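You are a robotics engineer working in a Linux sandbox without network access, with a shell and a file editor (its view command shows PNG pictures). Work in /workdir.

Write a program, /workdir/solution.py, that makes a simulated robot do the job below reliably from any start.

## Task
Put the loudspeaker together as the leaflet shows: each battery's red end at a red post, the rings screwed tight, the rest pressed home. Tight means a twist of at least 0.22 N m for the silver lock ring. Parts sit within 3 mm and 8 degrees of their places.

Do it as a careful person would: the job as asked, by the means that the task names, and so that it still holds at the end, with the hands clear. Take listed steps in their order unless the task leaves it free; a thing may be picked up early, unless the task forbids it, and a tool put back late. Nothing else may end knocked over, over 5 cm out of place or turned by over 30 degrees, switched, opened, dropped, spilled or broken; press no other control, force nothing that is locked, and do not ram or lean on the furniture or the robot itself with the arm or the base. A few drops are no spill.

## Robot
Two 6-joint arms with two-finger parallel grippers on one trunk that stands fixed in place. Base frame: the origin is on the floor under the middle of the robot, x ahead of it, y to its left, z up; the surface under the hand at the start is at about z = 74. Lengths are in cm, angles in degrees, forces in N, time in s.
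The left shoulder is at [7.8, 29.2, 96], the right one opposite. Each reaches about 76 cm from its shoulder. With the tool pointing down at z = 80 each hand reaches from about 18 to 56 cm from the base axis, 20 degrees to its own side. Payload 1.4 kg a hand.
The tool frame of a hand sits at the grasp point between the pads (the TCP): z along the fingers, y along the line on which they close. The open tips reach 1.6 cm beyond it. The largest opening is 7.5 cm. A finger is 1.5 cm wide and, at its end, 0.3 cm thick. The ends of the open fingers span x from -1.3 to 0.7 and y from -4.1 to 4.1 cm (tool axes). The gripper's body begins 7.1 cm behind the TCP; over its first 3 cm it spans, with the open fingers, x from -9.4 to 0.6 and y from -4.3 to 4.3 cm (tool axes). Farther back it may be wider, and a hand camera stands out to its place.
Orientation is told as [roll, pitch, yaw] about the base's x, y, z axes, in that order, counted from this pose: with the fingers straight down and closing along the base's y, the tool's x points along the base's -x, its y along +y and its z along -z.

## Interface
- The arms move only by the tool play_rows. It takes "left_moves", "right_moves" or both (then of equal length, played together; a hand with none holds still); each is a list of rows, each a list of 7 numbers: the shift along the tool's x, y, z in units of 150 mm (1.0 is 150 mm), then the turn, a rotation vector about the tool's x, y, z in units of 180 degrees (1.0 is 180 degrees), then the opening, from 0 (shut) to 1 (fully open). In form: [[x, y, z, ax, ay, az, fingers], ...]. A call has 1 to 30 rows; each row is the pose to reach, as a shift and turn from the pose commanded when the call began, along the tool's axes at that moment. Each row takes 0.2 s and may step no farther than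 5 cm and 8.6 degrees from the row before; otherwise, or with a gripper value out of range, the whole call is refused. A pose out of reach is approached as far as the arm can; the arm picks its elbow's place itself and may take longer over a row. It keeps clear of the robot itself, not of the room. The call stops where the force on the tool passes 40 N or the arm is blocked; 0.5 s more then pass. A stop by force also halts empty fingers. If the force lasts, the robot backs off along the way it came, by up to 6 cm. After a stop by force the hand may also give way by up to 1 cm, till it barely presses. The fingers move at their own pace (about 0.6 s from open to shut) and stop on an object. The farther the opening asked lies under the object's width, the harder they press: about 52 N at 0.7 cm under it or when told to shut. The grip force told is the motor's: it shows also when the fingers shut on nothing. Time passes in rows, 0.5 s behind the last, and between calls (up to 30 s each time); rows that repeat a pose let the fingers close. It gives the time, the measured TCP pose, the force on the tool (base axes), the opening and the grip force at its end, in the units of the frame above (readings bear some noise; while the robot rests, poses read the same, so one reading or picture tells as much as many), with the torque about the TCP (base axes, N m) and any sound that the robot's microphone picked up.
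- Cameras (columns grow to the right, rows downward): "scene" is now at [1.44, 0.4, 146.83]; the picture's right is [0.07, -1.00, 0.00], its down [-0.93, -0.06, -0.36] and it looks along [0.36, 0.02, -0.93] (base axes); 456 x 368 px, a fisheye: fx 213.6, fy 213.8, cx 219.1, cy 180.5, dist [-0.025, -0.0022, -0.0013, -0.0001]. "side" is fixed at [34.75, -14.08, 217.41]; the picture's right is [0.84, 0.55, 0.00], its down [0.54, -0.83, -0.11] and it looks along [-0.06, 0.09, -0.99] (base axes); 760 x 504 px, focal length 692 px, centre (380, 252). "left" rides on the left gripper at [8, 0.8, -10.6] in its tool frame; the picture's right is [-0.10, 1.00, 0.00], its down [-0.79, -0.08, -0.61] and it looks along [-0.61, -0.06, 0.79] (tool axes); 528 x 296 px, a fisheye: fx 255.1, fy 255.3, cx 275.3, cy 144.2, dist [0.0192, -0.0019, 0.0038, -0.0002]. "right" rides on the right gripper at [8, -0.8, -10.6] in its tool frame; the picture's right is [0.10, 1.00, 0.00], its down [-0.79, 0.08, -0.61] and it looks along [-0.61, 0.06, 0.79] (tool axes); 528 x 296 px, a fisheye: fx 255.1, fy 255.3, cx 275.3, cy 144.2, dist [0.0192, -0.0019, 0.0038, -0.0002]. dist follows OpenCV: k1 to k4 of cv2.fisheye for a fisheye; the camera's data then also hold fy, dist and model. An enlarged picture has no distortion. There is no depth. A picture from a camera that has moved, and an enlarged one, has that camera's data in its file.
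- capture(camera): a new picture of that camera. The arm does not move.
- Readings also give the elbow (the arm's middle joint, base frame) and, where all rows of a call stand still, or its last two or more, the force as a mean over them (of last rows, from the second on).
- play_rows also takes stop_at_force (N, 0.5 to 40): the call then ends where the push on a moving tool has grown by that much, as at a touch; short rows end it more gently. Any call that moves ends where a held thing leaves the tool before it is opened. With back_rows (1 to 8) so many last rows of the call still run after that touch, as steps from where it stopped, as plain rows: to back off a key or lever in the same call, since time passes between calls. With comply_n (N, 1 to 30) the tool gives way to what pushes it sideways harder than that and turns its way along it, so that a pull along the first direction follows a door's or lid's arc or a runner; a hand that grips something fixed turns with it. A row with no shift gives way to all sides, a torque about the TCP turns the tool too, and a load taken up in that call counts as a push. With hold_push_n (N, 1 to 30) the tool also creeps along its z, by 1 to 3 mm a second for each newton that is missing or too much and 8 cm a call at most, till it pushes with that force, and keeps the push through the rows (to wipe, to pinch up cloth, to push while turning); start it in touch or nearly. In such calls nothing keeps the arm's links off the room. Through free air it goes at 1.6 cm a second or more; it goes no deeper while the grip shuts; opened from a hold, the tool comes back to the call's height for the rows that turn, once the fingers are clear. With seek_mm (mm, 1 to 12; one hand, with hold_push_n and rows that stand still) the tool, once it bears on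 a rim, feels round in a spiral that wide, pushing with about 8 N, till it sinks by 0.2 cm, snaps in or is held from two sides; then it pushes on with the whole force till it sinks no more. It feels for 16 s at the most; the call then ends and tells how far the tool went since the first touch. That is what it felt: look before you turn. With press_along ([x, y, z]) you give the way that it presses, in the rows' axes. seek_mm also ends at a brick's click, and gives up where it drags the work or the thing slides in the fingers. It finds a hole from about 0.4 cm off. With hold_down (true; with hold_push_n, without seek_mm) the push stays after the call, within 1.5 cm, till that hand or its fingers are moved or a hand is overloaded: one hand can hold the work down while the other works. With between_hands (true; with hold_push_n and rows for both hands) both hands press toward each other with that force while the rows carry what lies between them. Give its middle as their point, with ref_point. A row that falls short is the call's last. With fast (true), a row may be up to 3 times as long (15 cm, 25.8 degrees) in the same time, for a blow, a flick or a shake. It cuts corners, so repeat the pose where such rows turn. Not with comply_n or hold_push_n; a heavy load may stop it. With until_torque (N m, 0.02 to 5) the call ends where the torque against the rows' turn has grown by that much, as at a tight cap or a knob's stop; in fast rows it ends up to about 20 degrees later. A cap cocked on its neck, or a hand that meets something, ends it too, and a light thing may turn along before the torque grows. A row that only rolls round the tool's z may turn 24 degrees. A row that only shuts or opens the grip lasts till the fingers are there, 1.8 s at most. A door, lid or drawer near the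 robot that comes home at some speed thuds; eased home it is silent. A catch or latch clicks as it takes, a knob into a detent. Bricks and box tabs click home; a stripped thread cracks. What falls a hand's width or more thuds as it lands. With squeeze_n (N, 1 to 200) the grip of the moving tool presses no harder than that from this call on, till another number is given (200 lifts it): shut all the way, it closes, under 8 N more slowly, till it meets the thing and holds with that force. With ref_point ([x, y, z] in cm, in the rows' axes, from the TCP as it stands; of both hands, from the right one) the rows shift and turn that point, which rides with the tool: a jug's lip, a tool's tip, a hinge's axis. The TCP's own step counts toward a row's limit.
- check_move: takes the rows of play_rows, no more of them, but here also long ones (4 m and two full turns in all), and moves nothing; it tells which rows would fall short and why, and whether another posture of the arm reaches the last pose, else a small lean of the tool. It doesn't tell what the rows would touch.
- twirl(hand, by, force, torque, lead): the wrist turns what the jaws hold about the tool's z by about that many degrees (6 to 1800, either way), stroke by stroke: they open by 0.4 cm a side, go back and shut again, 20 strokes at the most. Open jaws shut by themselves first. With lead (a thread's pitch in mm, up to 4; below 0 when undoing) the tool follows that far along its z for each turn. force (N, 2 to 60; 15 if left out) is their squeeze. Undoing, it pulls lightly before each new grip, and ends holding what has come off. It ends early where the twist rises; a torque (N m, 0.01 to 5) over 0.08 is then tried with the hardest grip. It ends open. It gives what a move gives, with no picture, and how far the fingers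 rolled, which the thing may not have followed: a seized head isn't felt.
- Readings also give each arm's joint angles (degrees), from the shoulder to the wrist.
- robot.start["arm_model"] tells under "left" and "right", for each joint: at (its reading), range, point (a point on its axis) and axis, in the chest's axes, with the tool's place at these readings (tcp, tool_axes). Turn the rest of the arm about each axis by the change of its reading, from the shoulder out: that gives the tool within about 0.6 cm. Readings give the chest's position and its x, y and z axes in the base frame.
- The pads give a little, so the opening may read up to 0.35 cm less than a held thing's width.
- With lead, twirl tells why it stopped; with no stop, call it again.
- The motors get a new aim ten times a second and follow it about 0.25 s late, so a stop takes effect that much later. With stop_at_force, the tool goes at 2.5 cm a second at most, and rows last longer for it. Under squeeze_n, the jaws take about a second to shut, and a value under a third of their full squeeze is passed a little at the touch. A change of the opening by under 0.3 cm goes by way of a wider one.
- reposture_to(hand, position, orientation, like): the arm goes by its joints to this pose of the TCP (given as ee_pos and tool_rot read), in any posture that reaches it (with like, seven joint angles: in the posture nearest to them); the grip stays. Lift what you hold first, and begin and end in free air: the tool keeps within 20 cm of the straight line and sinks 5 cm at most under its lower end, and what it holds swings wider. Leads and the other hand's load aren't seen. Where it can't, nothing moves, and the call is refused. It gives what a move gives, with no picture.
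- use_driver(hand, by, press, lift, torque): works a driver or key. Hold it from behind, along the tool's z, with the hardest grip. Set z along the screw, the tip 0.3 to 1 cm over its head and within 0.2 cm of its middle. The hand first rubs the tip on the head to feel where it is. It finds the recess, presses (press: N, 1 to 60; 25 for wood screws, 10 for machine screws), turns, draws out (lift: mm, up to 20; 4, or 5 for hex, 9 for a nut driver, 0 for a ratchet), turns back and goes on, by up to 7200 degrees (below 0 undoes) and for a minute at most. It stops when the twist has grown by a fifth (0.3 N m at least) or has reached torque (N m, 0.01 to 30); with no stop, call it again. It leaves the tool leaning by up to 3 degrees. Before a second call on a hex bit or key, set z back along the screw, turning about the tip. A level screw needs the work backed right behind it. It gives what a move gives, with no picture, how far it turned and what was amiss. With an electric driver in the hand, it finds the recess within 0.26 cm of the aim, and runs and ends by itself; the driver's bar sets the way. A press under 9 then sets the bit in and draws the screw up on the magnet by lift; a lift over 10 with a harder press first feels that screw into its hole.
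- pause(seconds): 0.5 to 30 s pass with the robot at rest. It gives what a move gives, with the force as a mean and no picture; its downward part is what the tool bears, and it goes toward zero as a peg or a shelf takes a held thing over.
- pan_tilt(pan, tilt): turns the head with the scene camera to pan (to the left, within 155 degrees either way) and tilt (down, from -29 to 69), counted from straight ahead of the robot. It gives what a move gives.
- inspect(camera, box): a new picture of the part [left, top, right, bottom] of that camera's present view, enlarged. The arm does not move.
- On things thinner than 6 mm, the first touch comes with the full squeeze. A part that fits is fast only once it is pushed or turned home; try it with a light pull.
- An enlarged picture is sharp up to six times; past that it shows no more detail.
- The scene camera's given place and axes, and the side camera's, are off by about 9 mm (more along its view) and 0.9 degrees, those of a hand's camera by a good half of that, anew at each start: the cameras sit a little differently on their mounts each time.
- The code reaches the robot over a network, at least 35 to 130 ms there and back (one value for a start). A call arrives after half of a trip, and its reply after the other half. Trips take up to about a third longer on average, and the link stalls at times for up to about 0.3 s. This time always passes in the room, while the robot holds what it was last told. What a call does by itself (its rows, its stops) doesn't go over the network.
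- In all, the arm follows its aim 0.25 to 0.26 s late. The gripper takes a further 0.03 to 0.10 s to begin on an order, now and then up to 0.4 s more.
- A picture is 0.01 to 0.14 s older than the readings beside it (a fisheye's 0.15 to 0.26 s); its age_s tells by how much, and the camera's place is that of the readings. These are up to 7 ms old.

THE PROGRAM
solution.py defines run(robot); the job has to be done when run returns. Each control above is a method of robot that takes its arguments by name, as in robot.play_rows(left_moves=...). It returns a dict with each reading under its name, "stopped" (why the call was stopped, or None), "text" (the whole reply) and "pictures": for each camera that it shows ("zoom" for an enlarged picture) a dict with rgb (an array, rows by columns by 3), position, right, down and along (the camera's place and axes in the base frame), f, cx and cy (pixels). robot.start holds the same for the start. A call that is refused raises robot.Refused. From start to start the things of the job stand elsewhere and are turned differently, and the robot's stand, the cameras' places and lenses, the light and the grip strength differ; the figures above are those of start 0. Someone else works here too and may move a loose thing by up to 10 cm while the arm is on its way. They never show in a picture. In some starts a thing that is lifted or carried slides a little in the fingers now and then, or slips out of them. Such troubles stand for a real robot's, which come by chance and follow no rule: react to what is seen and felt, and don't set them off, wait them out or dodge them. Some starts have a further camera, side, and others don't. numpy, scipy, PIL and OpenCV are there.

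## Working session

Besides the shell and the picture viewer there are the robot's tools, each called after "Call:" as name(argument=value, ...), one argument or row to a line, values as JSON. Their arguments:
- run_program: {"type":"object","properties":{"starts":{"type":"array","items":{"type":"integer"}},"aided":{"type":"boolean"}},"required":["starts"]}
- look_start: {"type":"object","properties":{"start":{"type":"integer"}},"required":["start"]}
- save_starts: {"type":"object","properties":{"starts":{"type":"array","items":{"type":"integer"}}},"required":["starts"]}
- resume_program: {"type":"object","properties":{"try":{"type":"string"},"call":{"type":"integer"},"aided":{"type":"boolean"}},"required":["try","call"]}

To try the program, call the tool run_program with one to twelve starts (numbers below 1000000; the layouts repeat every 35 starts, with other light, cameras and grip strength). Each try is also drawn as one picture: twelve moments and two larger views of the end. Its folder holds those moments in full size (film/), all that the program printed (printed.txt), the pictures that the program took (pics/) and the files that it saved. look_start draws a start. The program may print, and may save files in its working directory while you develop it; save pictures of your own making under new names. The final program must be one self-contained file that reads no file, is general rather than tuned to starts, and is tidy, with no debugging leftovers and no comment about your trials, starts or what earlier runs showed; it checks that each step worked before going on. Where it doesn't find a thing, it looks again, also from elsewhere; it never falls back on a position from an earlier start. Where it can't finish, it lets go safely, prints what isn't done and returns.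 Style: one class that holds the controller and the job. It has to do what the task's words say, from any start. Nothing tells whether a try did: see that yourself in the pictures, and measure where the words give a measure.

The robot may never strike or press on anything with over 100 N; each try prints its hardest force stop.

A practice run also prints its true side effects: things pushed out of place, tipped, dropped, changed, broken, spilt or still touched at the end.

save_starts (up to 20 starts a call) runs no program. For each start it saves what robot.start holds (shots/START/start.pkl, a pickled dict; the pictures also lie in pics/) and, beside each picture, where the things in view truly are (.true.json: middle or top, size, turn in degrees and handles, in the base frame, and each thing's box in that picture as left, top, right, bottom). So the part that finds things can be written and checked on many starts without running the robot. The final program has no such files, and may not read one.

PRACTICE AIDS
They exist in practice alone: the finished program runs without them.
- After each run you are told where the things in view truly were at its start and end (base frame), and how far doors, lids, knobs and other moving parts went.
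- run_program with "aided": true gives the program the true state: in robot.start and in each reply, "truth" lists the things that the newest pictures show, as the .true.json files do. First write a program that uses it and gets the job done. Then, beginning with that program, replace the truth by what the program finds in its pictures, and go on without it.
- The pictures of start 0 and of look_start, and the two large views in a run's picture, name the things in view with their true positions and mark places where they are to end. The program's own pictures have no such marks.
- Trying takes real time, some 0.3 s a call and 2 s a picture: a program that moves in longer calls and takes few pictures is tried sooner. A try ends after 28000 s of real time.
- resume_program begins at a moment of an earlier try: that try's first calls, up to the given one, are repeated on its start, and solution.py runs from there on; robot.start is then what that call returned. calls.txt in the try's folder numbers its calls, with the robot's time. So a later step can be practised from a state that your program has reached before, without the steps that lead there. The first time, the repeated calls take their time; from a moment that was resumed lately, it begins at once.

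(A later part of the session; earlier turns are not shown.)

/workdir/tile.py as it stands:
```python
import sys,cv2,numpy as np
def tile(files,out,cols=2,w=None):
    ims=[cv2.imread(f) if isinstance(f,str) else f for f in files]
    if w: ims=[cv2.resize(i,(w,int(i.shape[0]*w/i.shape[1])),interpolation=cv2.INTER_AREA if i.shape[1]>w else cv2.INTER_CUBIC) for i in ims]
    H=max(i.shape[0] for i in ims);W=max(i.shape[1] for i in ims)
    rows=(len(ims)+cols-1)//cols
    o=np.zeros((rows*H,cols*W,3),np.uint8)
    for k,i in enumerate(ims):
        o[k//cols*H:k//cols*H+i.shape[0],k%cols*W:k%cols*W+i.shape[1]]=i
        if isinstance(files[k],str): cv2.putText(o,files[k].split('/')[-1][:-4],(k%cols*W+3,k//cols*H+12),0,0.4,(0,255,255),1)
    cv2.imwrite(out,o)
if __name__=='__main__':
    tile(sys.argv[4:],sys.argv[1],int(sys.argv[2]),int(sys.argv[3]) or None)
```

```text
[25 41s] calibrate_mount #5 sup 0.98/28/3 right [  7.94  -0.76 -11.25]
[27 45s] fix_on_kit #6 sup 0.86/253/4 right jump [ 0.02 -0.14 -0.07  0.86  0.22  2.74]
[29 51s] fix_on_kit #7 sup 0.85/365/4 right jump [-0.03 -0.04 -0.15 -0.63  0.48  0.19]
[32 58s] fix_on_kit #8 sup 0.83/367/4 right jump [-0.04 -0.07  0.09 -0.09 -0.23 -0.25]
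[32 58s] [-0.46  0.25 -0.09 -0.08  1.55  2.94  0.    0.06 -0.01  0.23  0.23  0.1  -0.08 -0.15  0.01 -0.04 -0.03  0.06 -0.   -0.   -0.  ]
[34 67s] seed 5 {0: (47.2, -4.8)}
[34 67s] ===== baffle [3.1, 2.3]
[37 74s] fix_on_thing #9 sup 0.87/221/3 baffle rel change [-0.16  0.05 -0.04 -0.05 -0.22 -0.13] at [37.66 -4.71 76.15] tilt 0
[39 77s] fix_on_thing #10 sup 0.86/234/3 baffle rel change [ 0.12 -0.03 -0.01  0.06  0.13  0.19] at [37.66 -4.72 76.15] tilt 0
[42 82s] settle 2 calls 1 err [ 0.05 -0.08 -0.01  0.16 -0.37 -0.07]
[44 86s] plan right 6.0 [0.55 0.15 0.98] lean 12 roll 0 yaw 90 lift 0.0 w 5.92 59.9
[46 90s] fix_in_hand #11 sup 0.84/190/1 baffle w 5.92 F 60.1 change [-0.14  0.01 -0.02 -0.04 -0.21 -0.16]
[46 90s] fix_on_kit #12 sup 0.00/0/4 right jump [0. 0. 0. 0. 0. 0.]
[46 90s] SETBACK the case is not recognised

start 4: the program ran to its end; ended at 152 s after 101 calls; force stops 0; side effects: sp baffle is still touched; picture: runs/015_start4/film.png
truly, at the start (base frame, cm): blue circuit board middle [39.4, 0.2, 77.9], turned -90.0 degrees; woofer middle [45.6, 17.7, 76.4], turned 134.0 degrees; woofer middle [66.8, -24.8, 75.3], turned 97.0 degrees; purple battery middle [31.2, 17.0, 74.9], turned 90.0 degrees; purple battery middle [39.4, -8.3, 76.0], turned -90.0 degrees; teal baffle middle [47.7, 0.2, 76.1], turned -90.0 degrees; silver lock ring middle [50.7, 26.2, 76.0], turned -90.0 degrees; round grille middle [31.4, 31.6, 74.5], turned -103.0 degrees; copper tweeter middle [43.4, 34.0, 74.9], turned -44.0 degrees; orange bumper middle [59.2, 24.9, 76.7], turned -150.0 degrees; silver lock ring middle [50.7, -25.8, 76.0], turned -90.0 degrees; round grille middle [36.7, -30.0, 75.2], turned 168.0 degrees; copper tweeter middle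 [56.6, -24.9, 76.0], turned 179.0 degrees; orange bumper middle [66.4, -13.1, 76.3], turned -117.0 degrees; white bass tube middle [37.3, 7.7, 76.2], turned 51.0 degrees; yellow knob middle [31.4, -8.8, 74.7], turned -30.0 degrees
truly, at the end (base frame, cm): blue circuit board middle [39.4, 0.2, 77.9], turned -90.0 degrees; woofer middle [45.6, 17.7, 76.4], turned 134.0 degrees; woofer middle [66.8, -24.8, 75.3], turned 97.0 degrees; purple battery middle [31.2, 17.0, 74.9], turned 90.0 degrees; purple battery middle [39.4, -8.3, 76.0], turned -90.0 degrees; teal baffle middle [57.3, 0.4, 78.9], turned -90.0 degrees; silver lock ring middle [50.7, 26.2, 76.0], turned -90.0 degrees; round grille middle [31.4, 31.6, 74.5], turned -103.0 degrees; copper tweeter middle [43.4, 34.0, 74.9], turned -44.0 degrees; orange bumper middle [59.2, 24.9, 76.7], turned -150.0 degrees; silver lock ring middle [50.7, -25.8, 76.0], turned -90.0 degrees; round grille middle [36.7, -30.0, 75.2], turned 168.0 degrees; copper tweeter middle [56.6, -24.9, 76.0], turned 179.0 degrees; orange bumper middle [66.4, -13.1, 76.3], turned -117.0 degrees; white bass tube middle [37.3, 7.7, 76.2], turned 51.0 degrees; yellow knob middle [31.4, -8.8, 74.7], turned -30.0 degrees
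-0.1  0.   3. ] tilt 1 yaw -90.0 Fread [-0.8, 0.7, 0.1]
[74 118s] fix_in_hand #19 sup 0.79/222/1 baffle w 4.71 F 49.5 change [ 0.02  0.03 -0.01 -0.04  0.29 -0.02]
[74 118s] fix_on_kit #20 sup 0.78/147/1 left jump [ 0.05 -0.    0.04  0.05  0.09 -0.07]
[74 118s] observe OFF [-0.29  0.19  1.71 -0.58  0.6  -0.19] truth [-0.4  0.2  1.8] tilt 0 yaw -90.0 Fread [-1.2, -0.9, 1.8]
[75 120s] bear 0 N  h 0.92 off [-0.09  0.18  0.92  0.25  0.53  0.34] Fread [-8.2, 4.1, -0.5] w 4.71
[76 121s] bear 0 N  h 0.64 off [ 0.03  0.14  0.64 -0.05  0.04  0.26] Fread [5.9, -2.6, 1.3] w 4.71
[77 122s] bear 0 N  h 0.59 off [ 0.14  0.03  0.59 -0.25 -0.33  0.11] Fread [7.6, -3.3, 5.3] w 4.71
[78 123s] bear 2 N  h 0.50 off [ 0.14  0.05  0.5  -0.02 -0.34  0.06] Fread [-5.5, 3.9, 4.7] w 4.71
[79 124s] bear 4 N  h 0.13 off [-0.13  0.09  0.13  0.31 -0.13 -0.29] Fread [2.7, -0.5, 8.2] w 4.71
[80 126s] bear 4 N  h 0.13 off [-0.03  0.2   0.13  0.32 -0.14 -0.15] Fread [-7.3, 3.6, 7.4] w 4.71
[81 127s] bear 7 N  h 0.04 off [-0.11  0.22  0.04  0.52 -0.   -0.25] Fread [-5.1, 2.6, 10.4] w 4.71
[82 128s] bear 10 N  h -0.04 off [-0.23  0.24 -0.04  0.63  0.18 -0.29] Fread [-5.6, 2.8, 13.2] w 4.71
[83 129s] bear 14 N  h -0.34 off [-0.33  0.56 -0.34  1.77  0.37 -0.28] Fread [-4.7, 1.1, 18.5] w 4.71
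[84 130s] bear 14 N  h -0.34 off [-0.31  0.59 -0.34  1.81  0.32 -0.34] Fread [-3.4, 0.2, 19.4] w 4.71
[86 132s] fix_in_hand #21 sup 0.88/195/1 baffle w 4.71 F 49.6 change [-0.26  0.03 -0.05  1.16 -5.67 -0.63]
[86 132s] fix_on_kit #22 sup 0.71/123/1 left jump [ 0.08  0.02  0.   -0.03 -0.01  0.04]
[86 132s] observe OFF [ 0.46  0.32  0.32 -0.37 -6.34 -0.08] truth [0.1 0.2 0.4] tilt 8 yaw -89.0 Fread [-6.4, 2.1, 0.8]
[89 135s] RELEASED baffle w 5.26 off [0.1 0.2 0.4] tilt 8 yaw -89.0 real 132
[91 138s] fix_on_kit #23 sup 0.77/155/4 left jump [-0.1   0.07 -0.04  0.36 -0.17 -0.09]
[95 144s] settle 4 calls 3 err [ 0.11  0.02  0.14  0.25 -0.67  0.35]
[97 146s] bear 2 N  h 0.58 off [ 0.16  0.03  0.58 -0.22 -0.42  0.15] Fread [-11.0, 5.0, 2.8] w 0.0
[98 148s] bear 5 N  h 0.46 off [ 0.04  0.09  0.46 -0.03 -0.32  0.09] Fread [2.2, -1.4, 10.1] w 0.0
[99 149s] bear 8 N  h 0.37 off [-0.06  0.03  0.37  0.07 -0.12 -0.01] Fread [-6.4, 3.7, 10.8] w 0.0
[100 150s] bear 12 N  h 0.23 off [-0.18  0.18  0.23  0.21  0.2   0.08] Fread [-3.3, 0.1, 14.3] w 0.0
[101 152s]   !! stopped in row 3 (left hand): the arm was blocked (hand on something outside); the commanded pose is now the measured one
[101 152s] SETBACK the arm was stopped

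start 6: the program ran to its end; ended at 241 s after 148 calls; force stops 0; side effects: none; picture: runs/015_start6/film.png
truly, at the start (base frame, cm): blue circuit board middle [29.4, 0.2, 77.9], turned -90.0 degrees; woofer middle [22.4, 18.0, 75.7], turned 82.0 degrees; woofer middle [34.2, -35.8, 75.3], turned 141.0 degrees; purple battery middle [23.8, 9.4, 75.6], turned 37.0 degrees; purple battery middle [27.0, -13.7, 76.0], turned 78.0 degrees; teal baffle middle [37.7, 0.2, 76.1], turned -90.0 degrees; silver lock ring middle [41.4, 29.7, 76.0], turned -175.0 degrees; round grille middle [33.7, 21.4, 75.6], turned -137.0 degrees; copper tweeter middle [23.6, -3.4, 74.9], turned -92.0 degrees; orange bumper middle [53.4, 17.6, 76.7], turned 100.0 degrees; silver lock ring middle [40.7, -25.8, 76.0], turned -90.0 degrees; round grille middle [32.8, -18.7, 75.6], turned 180.0 degrees; copper tweeter middle [24.6, -28.8, 75.0], turned -72.0 degrees; orange bumper middle [41.5, -16.6, 76.7], turned 47.0 degrees; white bass tube middle [54.5, 26.6, 76.2], turned -96.0 degrees; yellow knob middle [56.5, -18.0, 74.7], turned 106.0 degrees
truly, at the end (base frame, cm): blue circuit board middle [47.2, 0.2, 77.9], turned -90.0 degrees; woofer middle [22.4, 18.0, 75.7], turned 82.0 degrees; woofer middle [34.2, -35.8, 75.3], turned 141.0 degrees; purple battery middle [23.8, 9.4, 75.5], turned 37.0 degrees; purple battery middle [27.0, -13.7, 76.0], turned 78.0 degrees; teal baffle middle [47.2, 0.2, 78.6], turned -90.0 degrees; silver lock ring middle [41.4, 29.7, 76.0], turned -175.0 degrees; round grille middle [33.7, 21.4, 75.6], turned -137.0 degrees; copper tweeter middle [23.6, -3.4, 74.9], turned -92.0 degrees; orange bumper middle [53.4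, 17.6, 76.7], turned 100.0 degrees; silver lock ring middle [40.7, -25.8, 76.0], turned -90.0 degrees; round grille middle [32.8, -18.7, 75.6], turned 180.0 degrees; copper tweeter middle [24.6, -28.8, 75.0], turned -72.0 degrees; orange bumper middle [41.5, -16.6, 76.7], turned 47.0 degrees; white bass tube middle [54.5, 26.6, 76.2], turned -96.0 degrees; yellow knob middle [56.5, -18.0, 74.7], turned 106.0 degrees
 w 0.47 F 51.9 change [-0.    0.02 -0.01  0.3   0.19 -0.04]
[113 184s] fix_on_kit #42 sup 0.63/153/1 right jump [-0.01 -0.03 -0.03 -0.07 -0.18  0.  ]
[113 184s] observe OFF [ 0.22  0.1   1.48 -0.24 -0.65 -0.62] truth [0.1 0.2 1.4] tilt 1 yaw -91.0 Fread [2.4, 1.0, 0.0]
[115 186s] fix_in_hand #43 sup 0.89/44/1 board w 0.47 F 51.7 change [-0.   -0.01 -0.01 -0.1  -0.15 -0.04]
[115 186s] fix_on_kit #44 sup 0.63/145/4 right jump [ 0.06  0.06 -0.01  0.04 -0.01  0.02]
[115 186s] observe OFF [ 0.12 -0.    0.72 -0.42  0.13 -0.61] truth [-0.1  0.1  0.8] tilt 2 yaw -91.0 Fread [-5.7, -4.8, 3.4]
[116 188s] bear 0 N  h 0.12 off [ 0.24 -0.05  0.12 -0.02 -0.44 -0.13] Fread [7.9, 4.9, -0.3] w 0.47
[117 190s] bear 0 N  h 0.08 off [ 0.15  0.09  0.08 -0.05 -0.42  0.07] Fread [0.9, 0.8, 0.2] w 0.47
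[118 191s] bear 2 N  h -0.00 off [ 0.19 -0.09 -0.   -0.12 -0.3  -0.13] Fread [4.4, 3.0, 5.6] w 0.47
[119 192s] bear 4 N  h -0.09 off [ 0.05  0.   -0.09 -0.19 -0.21  0.05] Fread [3.5, 1.8, 8.6] w 0.47
[120 193s] bear 7 N  h -0.15 off [ 0.07 -0.13 -0.15 -0.24 -0.1  -0.1 ] Fread [-0.9, -1.0, 10.7] w 0.47
[121 194s] bear 10 N  h -0.22 off [-0.04 -0.07 -0.22 -0.3  -0.    0.03] Fread [-1.8, -0.2, 13.5] w 0.47
[122 196s] bear 14 N  h -0.34 off [-0.03 -0.18 -0.34 -0.38  0.1  -0.08] Fread [-1.1, -0.6, 18.7] w 0.47
[124 197s] fix_in_hand #45 sup 0.86/44/1 board w 0.47 F 51.7 change [-0.01 -0.02  0.    0.25 -0.64  0.03]
[124 197s] fix_on_kit #46 sup 0.65/137/1 right jump [ 0.01 -0.04  0.02 -0.06 -0.01  0.1 ]
[124 197s] observe OFF [ 0.23 -0.05  0.05  0.68 -0.67 -0.12] truth [0. 0. 0.] tilt 1 yaw -90.0 Fread [1.9, 1.3, 1.0]
[127 200s] RELEASED board w 1.05 off [0. 0. 0.] tilt 0 yaw -90.0 real 306
[127 200s] RESULT board [0. 0. 0.] snapped False 
[128 200s] fix_on_kit #47 sup 0.88/229/4 right jump [-0.32 -0.03 -0.04 -0.29  0.82  0.02]
[128 200s] ===== baffle [3.1, 3.2]
[133 216s] fix_on_thing #48 sup 0.85/217/3 baffle rel change [-0.12 -0.01 -0.02  0.12 -0.27 -0.05] at [37.69  0.14 76.14] tilt 0
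[135 219s] fix_on_thing #49 sup 0.85/237/3 baffle rel change [ 0.08 -0.04  0.01  0.08  0.27 -0.07] at [37.69  0.15 76.14] tilt 0
[141 228s] settle 5 calls 4 err [ 0.02  0.04 -0.06 -0.5   0.6  -0.06]
[143 232s] plan left 6.0 [0.63 0.63 1.  ] lean 18 roll 0 yaw -90 lift 0.0 w 5.94 50.7
[145 236s] fix_in_hand #50 sup 0.81/216/1 baffle w 5.94 F 50.8 change [-0.08 -0.01 -0.05 -0.55 -0.05  0.18]
[145 236s] fix_on_kit #51 sup 0.00/0/4 left jump [0. 0. 0. 0. 0. 0.]
[145 236s] SETBACK the case is not recognised
```

```bash
cd /workdir && cat > dev/brief.sh <<'EOF'
#!/bin/sh
# brief.sh RUN [from] [to] : condensed log
f=/workdir/runs/$1/log.txt; [ -f $f ] || f=/workdir/runs/$1/printed.txt
awk -v a=${2:-0} -v b=${3:-99999} '{n=substr($1,2)+0} n>=a && n<=b' $f | grep -v "fix_in_hand\|fix_on_kit\|calibrate" | sed 's/ Fread \[[^]]*\]//; s/  */ /g; s/\[ /[/g; s/ [0-9]*s\]/]/' | cut -c1-${W:-130}
EOF
chmod +x dev/brief.sh; dev/brief.sh 015_start13 35 | grep -v "settle\|fix_on_thing" | awk '/=====/||/plan/||/stroke/||/turned/||/!!/||/RELE/||/RESULT/||/PRESS/||/screw/||/bear/{print}' | sed 's/off \[\([^ ]* [^ ]*\) [^]]*\] w.*/off \1/'
```

```text
[42] plan left 4.73 [0.48 0.63 2.42] lean 27 roll 0 yaw -0 lift 0.0 w 4.74 56.8
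[57] bear 0 N h 1.44 off -0.19 0.09
[58] bear 0 N h 0.94 off -0.3 0.08
[59] bear 0 N h 0.76 off -0.28 0.08
[60] bear 0 N h 0.60 off -0.04 0.03
[61] bear 0 N h 0.59 off -0.04 0.03
[62] !! heard: snap
[62] bear 2 N h -0.12 off -0.1 0.15
[67] RELEASED baffle w 5.22 off [0. 0. -0.] tilt 0 yaw -90.0 real 77
[67] RESULT baffle [0. 0. -0.] snapped True snap
[68] ===== woofer [8.0, inf, 13.0, inf]
[77] plan left 4.7 [0.28 2.86 2.27] lean 24 roll 0 yaw -10 lift 0.25 w 4.59 58.2
[98] bear 0 N h 0.52 off -0.11 -0.09
[99] bear 2 N h 0.10 off -0.23 0.09
[104] RELEASED woofer w 5.22 off [-0.1 0.1 0.07] tilt 0 yaw -120.0 real 88
[114] bear 2 N h 0.14 off -0.02 0.07
[115] bear 5 N h -0.02 off -0.09 -0.08
[116] bear 8 N h -0.16 off -0.07 0.12
[117] bear 12 N h -0.31 off -0.13 -0.02
[118] bear 16 N h -0.54 off -0.25 0.22
[119] !! stopped in row 3 (left hand): the arm was blocked (hand on something outside); the commanded pose is now the measured one
[119] ===== ring [7.6, inf, 11.0, inf]
[132] plan left 5.6 [1.71 3.14 0.75] lean 36 roll 0 yaw -30 lift 0.0 w 5.48 57.6
[145] bear 0 N h 0.51 off 0.04 0.13
[146] bear 0 N h 0.42 off 0.01 0.03
[147] bear 2 N h 0.25 off 0.02 0.09
[148] bear 2 N h 0.26 off 0.01 -0.02
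[149] bear 4 N h 0.17 off 0. 0.1
[154] RELEASED ring w 6.09 off [0. 0. 0.43] tilt 0 yaw -90.0 real 89
[154] screw 8.535811855949756 18 lean 30 roll 0 yaw 20 lean 30 roll 0 yaw -65
[161] stroke 0 squeeze 6 lag [-0.03 0.13 0.21 0.1 -0.13 -0.3 ] load [-2.96 0.29 -0.87 -0.16 -0.78 0.16]
[162] turned ring w 7.17 off [0. 0. 0.33] tilt 0 yaw -174.0 real 124
[169] stroke 1 squeeze 8.399999999999999 lag [-0.04 0.45 -0.76 0.81 -0.13 -0.42] load [22.05 -1.7 3.01 0.96 5.9 -1.83]
[170] turned ring w 7.13 off [0. 0. 0.33] tilt 0 yaw 101.0 real 152
[178] stroke 2 squeeze 11.759999999999998 lag [-0.09 0.25 -0.41 0.28 -0.51 -0.41] load [11.79 -1. 1.53 0.45 3.13 -1.02]
[179] turned ring w 7.16 off [0. 0. 0.33] tilt 0 yaw 17.0 real 188
[186] stroke 3 squeeze 16.463999999999995 lag [-0.12 0.18 -0.34 0.58 0.07 -0.11] load [10.06 -1.04 1.51 0.52 2.72 -0.84]
[187] turned ring w 7.2 off [0. 0. 0.23] tilt 0 yaw -68.0 real 223
[196] stroke 4 squeeze 23.04959999999999 lag [-0.22 -0.35 0.6 -0.57 -0.42 -0.21] load [-17.94 0.93 -2.37 -0.73 -4.75 1.39]
[197] turned ring w 7.17 off [0. 0. 0.23] tilt 0 yaw -153.0 real 258
[205] stroke 5 squeeze 32.26943999999999 lag [-0.14 -0.12 0.11 0.09 -0.21 -0.41] load [-3.55 0.09 -0.26 -0.11 -0.9 0.18]
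[206] turned ring w 7.22 off [0. 0. 0.13] tilt 0 yaw 123.0 real 299
[213] stroke 6 squeeze 45.17721599999998 lag [-0.07 0.6 -1.03 1.16 0.29 -0.41] load [29.17 -2.32 3.9 1.36 7.8 -2.41]
[214] turned ring w 7.2 off [0. 0. 0.13] tilt 0 yaw 38.0 real 340
[215] RESULT ring [0. 0. 0.13] snapped False 
[216] ===== grille [12.7, inf, 16.8, inf]
[226] plan left 4.7 [1.26 5.22 2.41] lean 30 roll 0 yaw -30 lift 0.0 w 4.59 57.7
[241] bear 0 N h 0.61 off 0.11 -0.08
[242] bear 2 N h 0.38 off 0.06 -0.04
[243] bear 2 N h 0.30 off 0.01 -0.02
[245] !! heard: snap
[245] bear 3 N SWAY h 0.16 off -0.12 -0.03
[246] bear 3 N SWAY h 0.15 off -0.04 0.12
[249] !! heard: pop
[264] bear 0 N h 0.69 off 0.27 0.04
[265] bear 2 N h 0.44 off 0.18 -0.03
[266] bear 2 N h 0.44 off 0.22 0.04
[268] bear 3 N SWAY h 0.52 off 0.24 -0.01
[269] bear 3 N SWAY h 0.47 off 0.3 0.01
[270] bear 4 N h 0.39 off 0.31 -0.08
[285] bear 0 N h 0.61 off 0.18 -0.03
[286] bear 2 N h 0.48 off 0.15 -0.
[287] bear 2 N h 0.45 off 0.17 -0.
[289] bear 3 N SWAY h 0.48 off 0.12 0.02
[290] bear 3 N SWAY h 0.42 off 0.1 -0.04
[291] bear 4 N h 0.39 off 0.16 0.04
[312] bear 0 N h 0.26 off -0.1 0.14
[313] !! heard: snap
[313] bear 2 N h 0.16 off -0.03 0.07
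[315] bear 3 N SWAY h 0.05 off -0.12 0.01
[318] !! heard: pop
[321] RELEASED grille w 5.22 off [0.1 0. 0.24] tilt 0 yaw 59.0 real 468
[321] RESULT grille [0.1 0. 0.24] snapped True snappop
```

```bash
cd /workdir && python3 tile.py v.png 3 528 $(ls runs/015_start15/pics/*zoom.png | tail -1) $(ls runs/015_start6/pics/*zoom.png | tail -1) runs/015_start13/f01{2,4}.jpg runs/015_start11/f083.jpg runs/015_start13/f096.jpg
```

```text
(no output)
```

View /workdir/v.png

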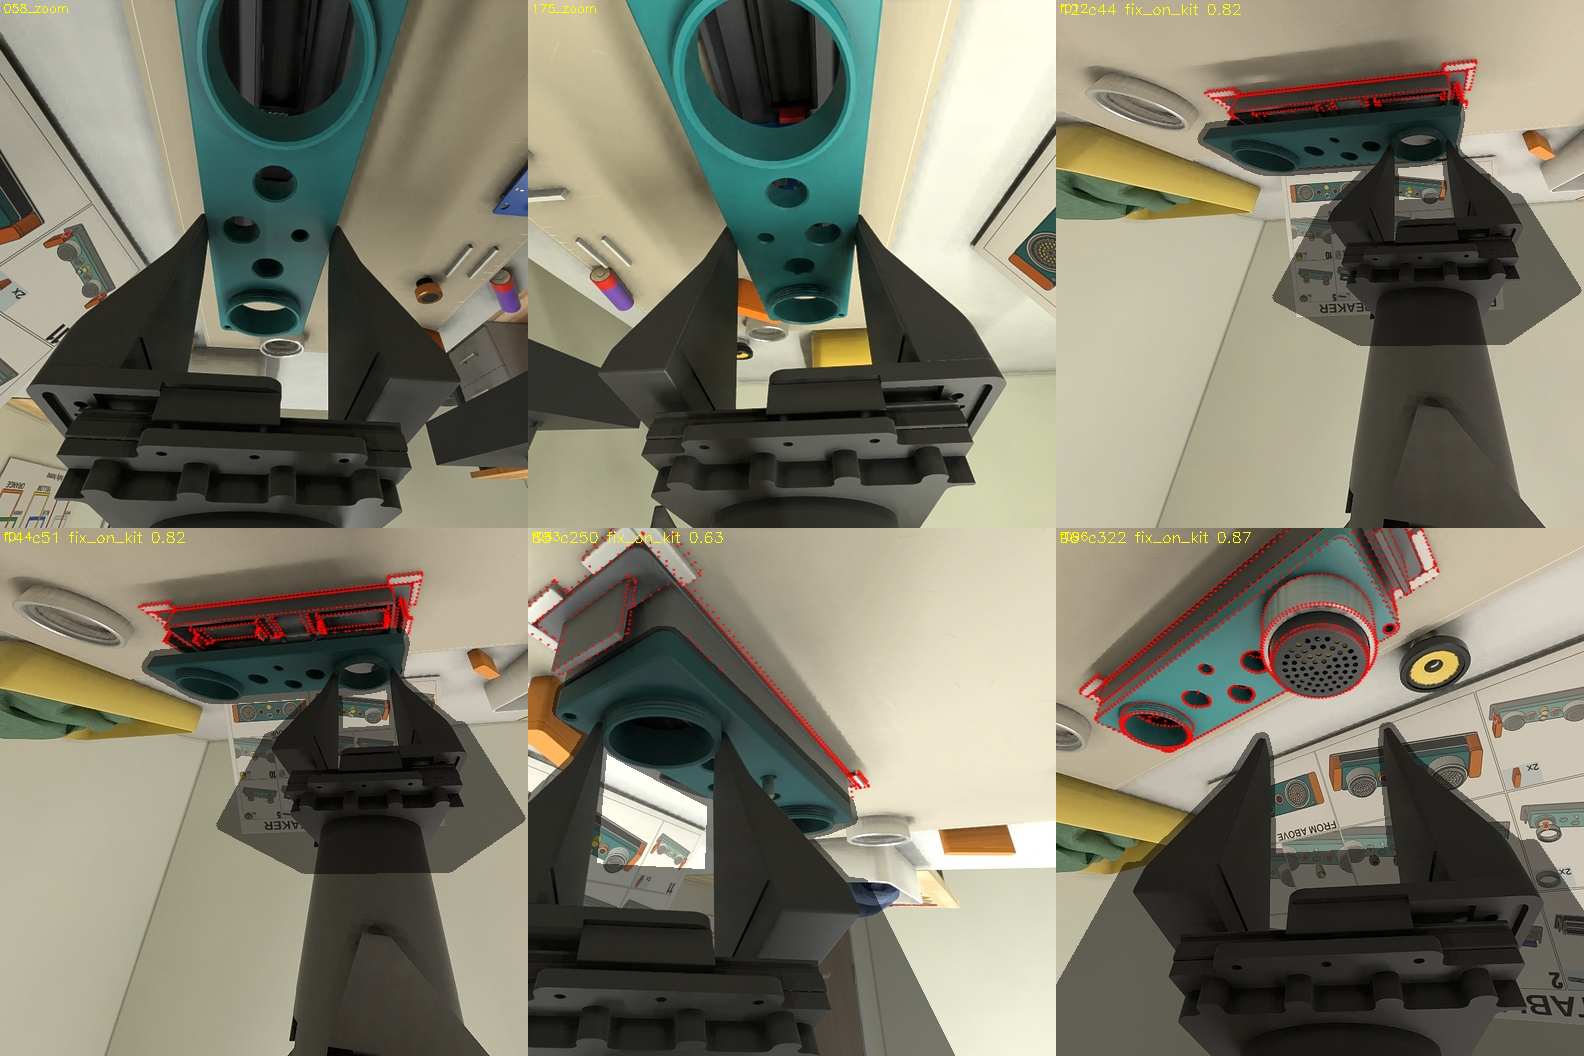

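```bash
cd /workdir && cat > dev/brief.sh <<'EOF'
#!/bin/sh
# brief.sh RUN [from] [to] : condensed log
f=/workdir/runs/$1/log.txt; [ -f $f ] || f=/workdir/runs/$1/printed.txt
awk -v a=${2:-0} -v b=${3:-99999} '{n=substr($1,2)+0} n>=a && n<=b' $f | grep -v "fix_in_hand\|fix_on_kit\|calibrate" | sed 's/ Fread \[[^]]*\]//; s/  */ /g; s/\[ /[/g; s/ [0-9]*s\]/]/; s/ tilt [0-9]* yaw.*//; s/off \[\([^ ]* [^ ]*\) [^]]*\] w.*/off \1/; s/\(settle [0-9]*\) calls [0-9]* err \[\([^ ]* [^ ]* [^ ]*\).*/\1 \2/; s/observe OFF/obs/; s/\([ []-*\)0\./\1./g' | cut -c1-${W:-130}
EOF
dev/brief.sh 015_start19 33 60 | head -20; echo; dev/brief.sh 015_start6 33 116;  echo; dev/brief.sh 015_start7 33 125
```

```text
[34] seed 19 {0: (57.2, 5.2)}
[34] ===== battery [10.1, inf, 10.4, 10.2]
[37] fix_on_thing #9 sup .94/32/3 battery rel change [.15 -.32 -.21 .41 .29 .49] at [37.5 23.91 76.09] tilt 90
[39] fix_on_thing #10 sup .94/32/3 battery rel change [.06 -.04 .02 -.07 .03 .11] at [37.49 23.91 76.09] tilt 90
[41] settle 1 .04 -.01 .06
[43] plan left 1.8 [1.28 4.86 1.02] lean 29 roll 10 yaw -90 lift .7999999999999972 w 1.67 50.3
[44] !! stopped in row 8 (left hand): the held thing left the tool; the commanded pose is now the measured one
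[44] SETBACK the arm was stopped
[47] ===== board [2.0, 3.9]
[50] fix_on_thing #11 sup .91/59/3 board rel change [.24 -.1 .11 -.17 .67 .24] at [39.3 5.14 77.75] tilt 1
[52] fix_on_thing #12 sup .88/64/3 board rel change [-.21 .16 -.07 -.19 -.4 -.27] at [39.32 5.15 77.77] tilt 0
[56] settle 3 -.08 -.1 -.02
[58] plan left .59 [.43 .61 .4 ] lean 27 roll 0 yaw -30 lift .0 w .47 50.2
[60] obs [.12 .03 1.57 -1.19 -.3 -2.09] truth [-.2 .1 1.8]

[34] seed 6 {0: (47.2, .2)}
[34] ===== board [1.2, 1.0]
[37] fix_on_thing #9 sup .90/61/3 board rel change [-.22 .05 -. -.13 -.44 -.27] at [29.37 .3 77.95] tilt 0
[39] fix_on_thing #10 sup .89/60/3 board rel change [-.02 .1 -.01 . .09 -.14] at [29.36 .3 77.95] tilt 0
[41] settle 1 -.04 .03 .05
[43] plan right .59 [.12 .22 .4 ] lean 18 roll 0 yaw 90 lift .0 w .47 51.8
[45] obs [-.14 -.16 1.73 -.49 -.63 -.18] truth [-.3 -.1 1.7]
[51] settle 6 -.07 .05 -.09
[52] obs [.21 .05 1.24 .19 -1.15 .24] truth [. .1 1.2]
[53] settle 1 -.06 .01 -.12
[54] obs [.08 .1 1.22 .38 -.96 -.19] truth [-.1 .2 1.2]
[56] obs [-.02 .04 .73 .12 -.6 -.19] truth [-.3 .1 .7]
[57] bear 0 N h .76 off .27 .08
[58] bear 2 N h .71 off .22 .08
[59] obs [.19 .15 .76 .05 -.46 -.26] truth [. .2 .7]
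[60] bear 3 N SWAY h .70 off .41 .31
[61] bear 3 N SWAY h .68 off .65 .28
[62] bear 4 N h .66 off .67 .23
[64] obs [.63 .4 .72 1.17 -1.2 .24] truth [.4 .4 .7]
[71] settle 6 -.22 -.09 -.08
[72] obs [-.01 .02 1.33 -.16 -.04 .44] truth [-.2 .1 1.3]
[74] obs [-.13 -.04 .8 -.36 .31 .45] truth [-.4 . .8]
[75] bear 0 N h .80 off .13 .08
[76] bear 2 N h .71 off .08 .12
[77] obs [.11 .13 .76 .05 -.39 -.01] truth [-.1 .2 .7]
[78] bear 3 N SWAY h .71 off .39 .24
[79] bear 3 N SWAY h .70 off .62 .29
[80] bear 4 N h .67 off .61 .27
[82] obs [.59 .39 .73 1.2 -1.09 .43] truth [.4 .4 .7]
[89] settle 6 .06 -.03 .06
[90] obs [.2 .06 1.43 -.25 -.88 .65] truth [. .2 1.4]
[92] obs [.06 -.05 .78 -.19 -.02 .77] truth [-.2 .1 .8]
[93] bear 0 N h .83 off .09 .11
[94] bear 2 N h .75 off .08 .01
[95] obs [.11 .02 .78 -.2 -.37 .15] truth [-.1 .1 .7]
[96] bear 3 N SWAY h .71 off .33 .28
[97] bear 3 N SWAY h .67 off .56 .21
[98] bear 4 N h .67 off .56 .27
[100] obs [.62 .37 .7 1.55 -.77 .4 ] truth [.4 .4 .7]
[107] settle 6 .14 .13 .1
[108] obs [.36 .14 1.5 .13 -.49 .42] truth [.2 .2 1.5]
[112] settle 4 .06 -. .14
[113] obs [.22 .1 1.48 -.24 -.65 -.62] truth [.1 .2 1.4]
[115] obs [.12 -. .72 -.42 .13 -.61] truth [-.1 .1 .8]
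[116] bear 0 N h .12 off .24 -.05

[34] seed 7 {0: (42.2, .2)}
[34] ===== battery [16.2, 16.3, inf, 11.5]
[37] fix_on_thing #9 sup .81/39/3 battery rel change [.12 .23 -.25 -.12 .41 -.25] at [24.29 -8.36 76.18] tilt 90
[39] fix_on_thing #10 sup .82/38/3 battery rel change [.1 -.1 -.01 -.01 -.09 .18] at [24.3 -8.37 76.18] tilt 90
[42] settle 2 .06 -.02 -.01
[43] !! stopped in row 4 (right hand): the force on the tool passed its limit at 40 N (the readings are from after the stop); the 
[44] plan right 1.8 [3.21 3.14 1.05] lean 18 roll 0 yaw 90 lift .5333333333333314 w 1.68 60.4
[47] obs [.02 -.34 2.15 -1.81 .72 -.36] truth [. -. 1.9]
[53] settle 6 .02 -.15 .11
[54] obs [.13 .02 2.18 -.39 .51 -.31] truth [.1 .4 1.9]
[56] obs [-. -.09 1.6 -.25 1.04 -.27] truth [. .29 1.4 ]
[57] bear 0 N h 1.68 off -.09 .01
[58] bear 2 N h 1.55 off -.05 -.01
[59] bear 2 N h 1.53 off -.06 .02
[60] obs [. -.06 1.56 .48 .45 -.24] truth [. .29 1.3 ]
[61] bear 3 N SWAY h 1.52 off -.02 .05
[62] bear 3 N SWAY h 1.51 off -.01 .05
[64] obs [.06 .06 1.53 2. .24 -.48] truth [.1 .4 1.3]
[69] settle 4 .04 .01 .09
[70] obs [.06 .23 2.22 -. -.35 -.09] truth [.1 .6 2. ]
[76] settle 6 .14 .11 .12
[77] obs [.27 .35 2.18 -.06 -.92 -.23] truth [.3 .7 2. ]
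[80] settle 3 .06 .05 .13
[81] obs [.22 .2 2.22 -.41 -.8 -.4 ] truth [.2 .6 2. ]
[83] obs [.22 .21 2.17 -.43 -.69 -.61] truth [.2 .6 2. ]
[84] bear 0 N h 2.23 off .34 .2
[85] bear 2 N h 2.09 off .25 .12
[86] bear 2 N h 2.12 off .19 .24
[87] obs [.25 .2 2.13 .45 -.57 -.02] truth [.3 .6 1.9]
[88] bear 3 N SWAY h 2.04 off .18 .16
[89] bear 3 N SWAY h 2.02 off .52 .56
[91] obs [.63 .56 2.1 2.05 -1.22 -.01] truth [.6 .9 1.9]
[98] settle 6 .12 .19 .06
[99] obs [.22 .44 2.13 1.21 -.14 -.25] truth [.2 .79 1.9 ]
[105] settle 6 -.02 -.23 .08
[106] obs [.13 -.1 2.2 -.21 -.05 .48] truth [.1 .29 2. ]
[108] obs [-.12 -.32 .94 -.75 .9 .43] truth [-.2 -. .7]
[109] bear 0 N h .89 off -.07 -.2
[110] bear 2 N h .72 off -.09 -.23
[111] !! heard: snap
[111] bear 2 N h .31 off -.09 -.23
[113] obs [.02 -.29 .32 -.09 .06 .02] truth [. -. .1]
[116] RELEASED battery w 2.27 off [. -. .1]
[116] RESULT battery [. -. .1] snapped True snap
[117] ===== board [2.3, 2.5]
[121] fix_on_thing #42 sup .85/64/3 board rel change [.06 -1.14 1.12 2.39 -1.47 1.12] at [24.32 -.27 77.15] tilt 2
[123] fix_on_thing #43 sup .82/59/3 board rel change [.13 .1 .09 .05 -.23 .03] at [24.32 -.26 77.14] tilt 2
```

```bash
cd /workdir && python3 tile.py v.png 3 528 runs/015_start19/f00{8,9}.jpg runs/015_start19/pics/008_scene.png runs/015_start6/f0{12,18,42}.jpg 2>&1 | tail -1; ls runs/015_start19/pics | head -20 | tr '\n' ' '
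```

```text
AttributeError: 'NoneType' object has no attribute 'shape'
000_left.json 000_left.png 000_right.json 000_right.png 000_scene.json 000_scene.png 000_side.json 000_side.png 007_scene.json 007_scene.png 008_zoom.json 008_zoom.png 009_zoom.json 009_zoom.png 010_zoom.json 010_zoom.png 011_zoom.json 011_zoom.png 012_zoom.json 012_zoom.png 
```

```bash
cd /workdir && grep "fix_on_kit\|calibrate\|fix_in_hand" runs/015_start7/printed.txt | head -14 | cut -c1-120; grep "#4[0-5]" runs/015_start7/printed.txt | cut -c1-120; python3 tile.py v.png 3 528 runs/015_start7/f0{10,13,14,42}.jpg runs/015_start6/f0{14,42}.jpg
```

```text
[14 14s] calibrate_mount #1 sup 0.98/28/3 left [  8.21   0.54 -11.05]
[16 19s] fix_on_kit #2 sup 0.74/232/4 left jump [-0.19  2.24 -2.09  2.91  2.04  1.02]
[18 24s] fix_on_kit #3 sup 0.72/369/4 left jump [ 0.06  0.68  0.28  2.17  2.41 -0.26]
[21 31s] fix_on_kit #4 sup 0.65/365/4 left jump [-0.06 -0.2  -0.36 -0.41  2.28 -0.67]
[25 39s] calibrate_mount #5 sup 0.96/28/3 right [  7.98  -0.74 -11.01]
[27 44s] fix_on_kit #6 sup 0.84/286/4 right jump [-0.3  -0.04  0.12  1.06 -0.16 -2.57]
[29 49s] fix_on_kit #7 sup 0.84/364/4 right jump [-0.11 -0.05 -0.24 -0.18 -0.04  0.07]
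[32 57s] fix_on_kit #8 sup 0.80/372/4 right jump [-0.03 -0.13  0.06 -0.37  0.22 -0.08]
[47 87s] fix_in_hand #11 sup 0.85/25/1 battery w 1.68 F 59.9 change [-0.02 -0.01  0.02  0.02  0.69 -0.13]
[47 87s] fix_on_kit #12 sup 0.91/133/4 right jump [ 0.19 -0.14  0.   -0.47  0.07 -0.27]
[54 95s] fix_in_hand #13 sup 0.87/25/1 battery w 1.68 F 60.2 change [ 0.01 -0.01 -0.01  0.02  0.08  0.12]
[54 95s] fix_on_kit #14 sup 0.91/130/1 right jump [-0.07  0.02 -0.04  0.01  0.02  0.13]
[56 97s] fix_in_hand #15 sup 0.88/25/1 battery w 1.68 F 60.0 change [-0.02  0.    0.02  0.05 -0.54 -0.02]
[56 97s] fix_on_kit #16 sup 0.92/132/1 right jump [ 0.03  0.02  0.09  0.02 -0.03  0.06]
[113 168s] fix_on_kit #40 sup 0.91/124/1 right jump [ 0.02 -0.08 -0.06 -0.06  0.04 -0.01]
[117 171s] fix_on_kit #41 sup 0.91/176/1 right jump [-0.07 -0.03 -0.08 -0.22 -0.03 -0.12]
[121 184s] fix_on_thing #42 sup 0.85/64/3 board rel change [ 0.06 -1.14  1.12  2.39 -1.47  1.12] at [24.32 -0.27 77.15] 
[123 186s] fix_on_thing #43 sup 0.82/59/3 board rel change [ 0.13  0.1   0.09  0.05 -0.23  0.03] at [24.32 -0.26 77.14] 
[135 205s] fix_in_hand #44 sup 0.92/43/1 board w 0.46 F 59.9 change [ 0.35 -0.06 -0.14  1.94 -0.85 -0.71]
[135 205s] fix_on_kit #45 sup 0.83/368/4 left jump [-0.13  0.43  1.18  0.85  2.89  0.87]
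```

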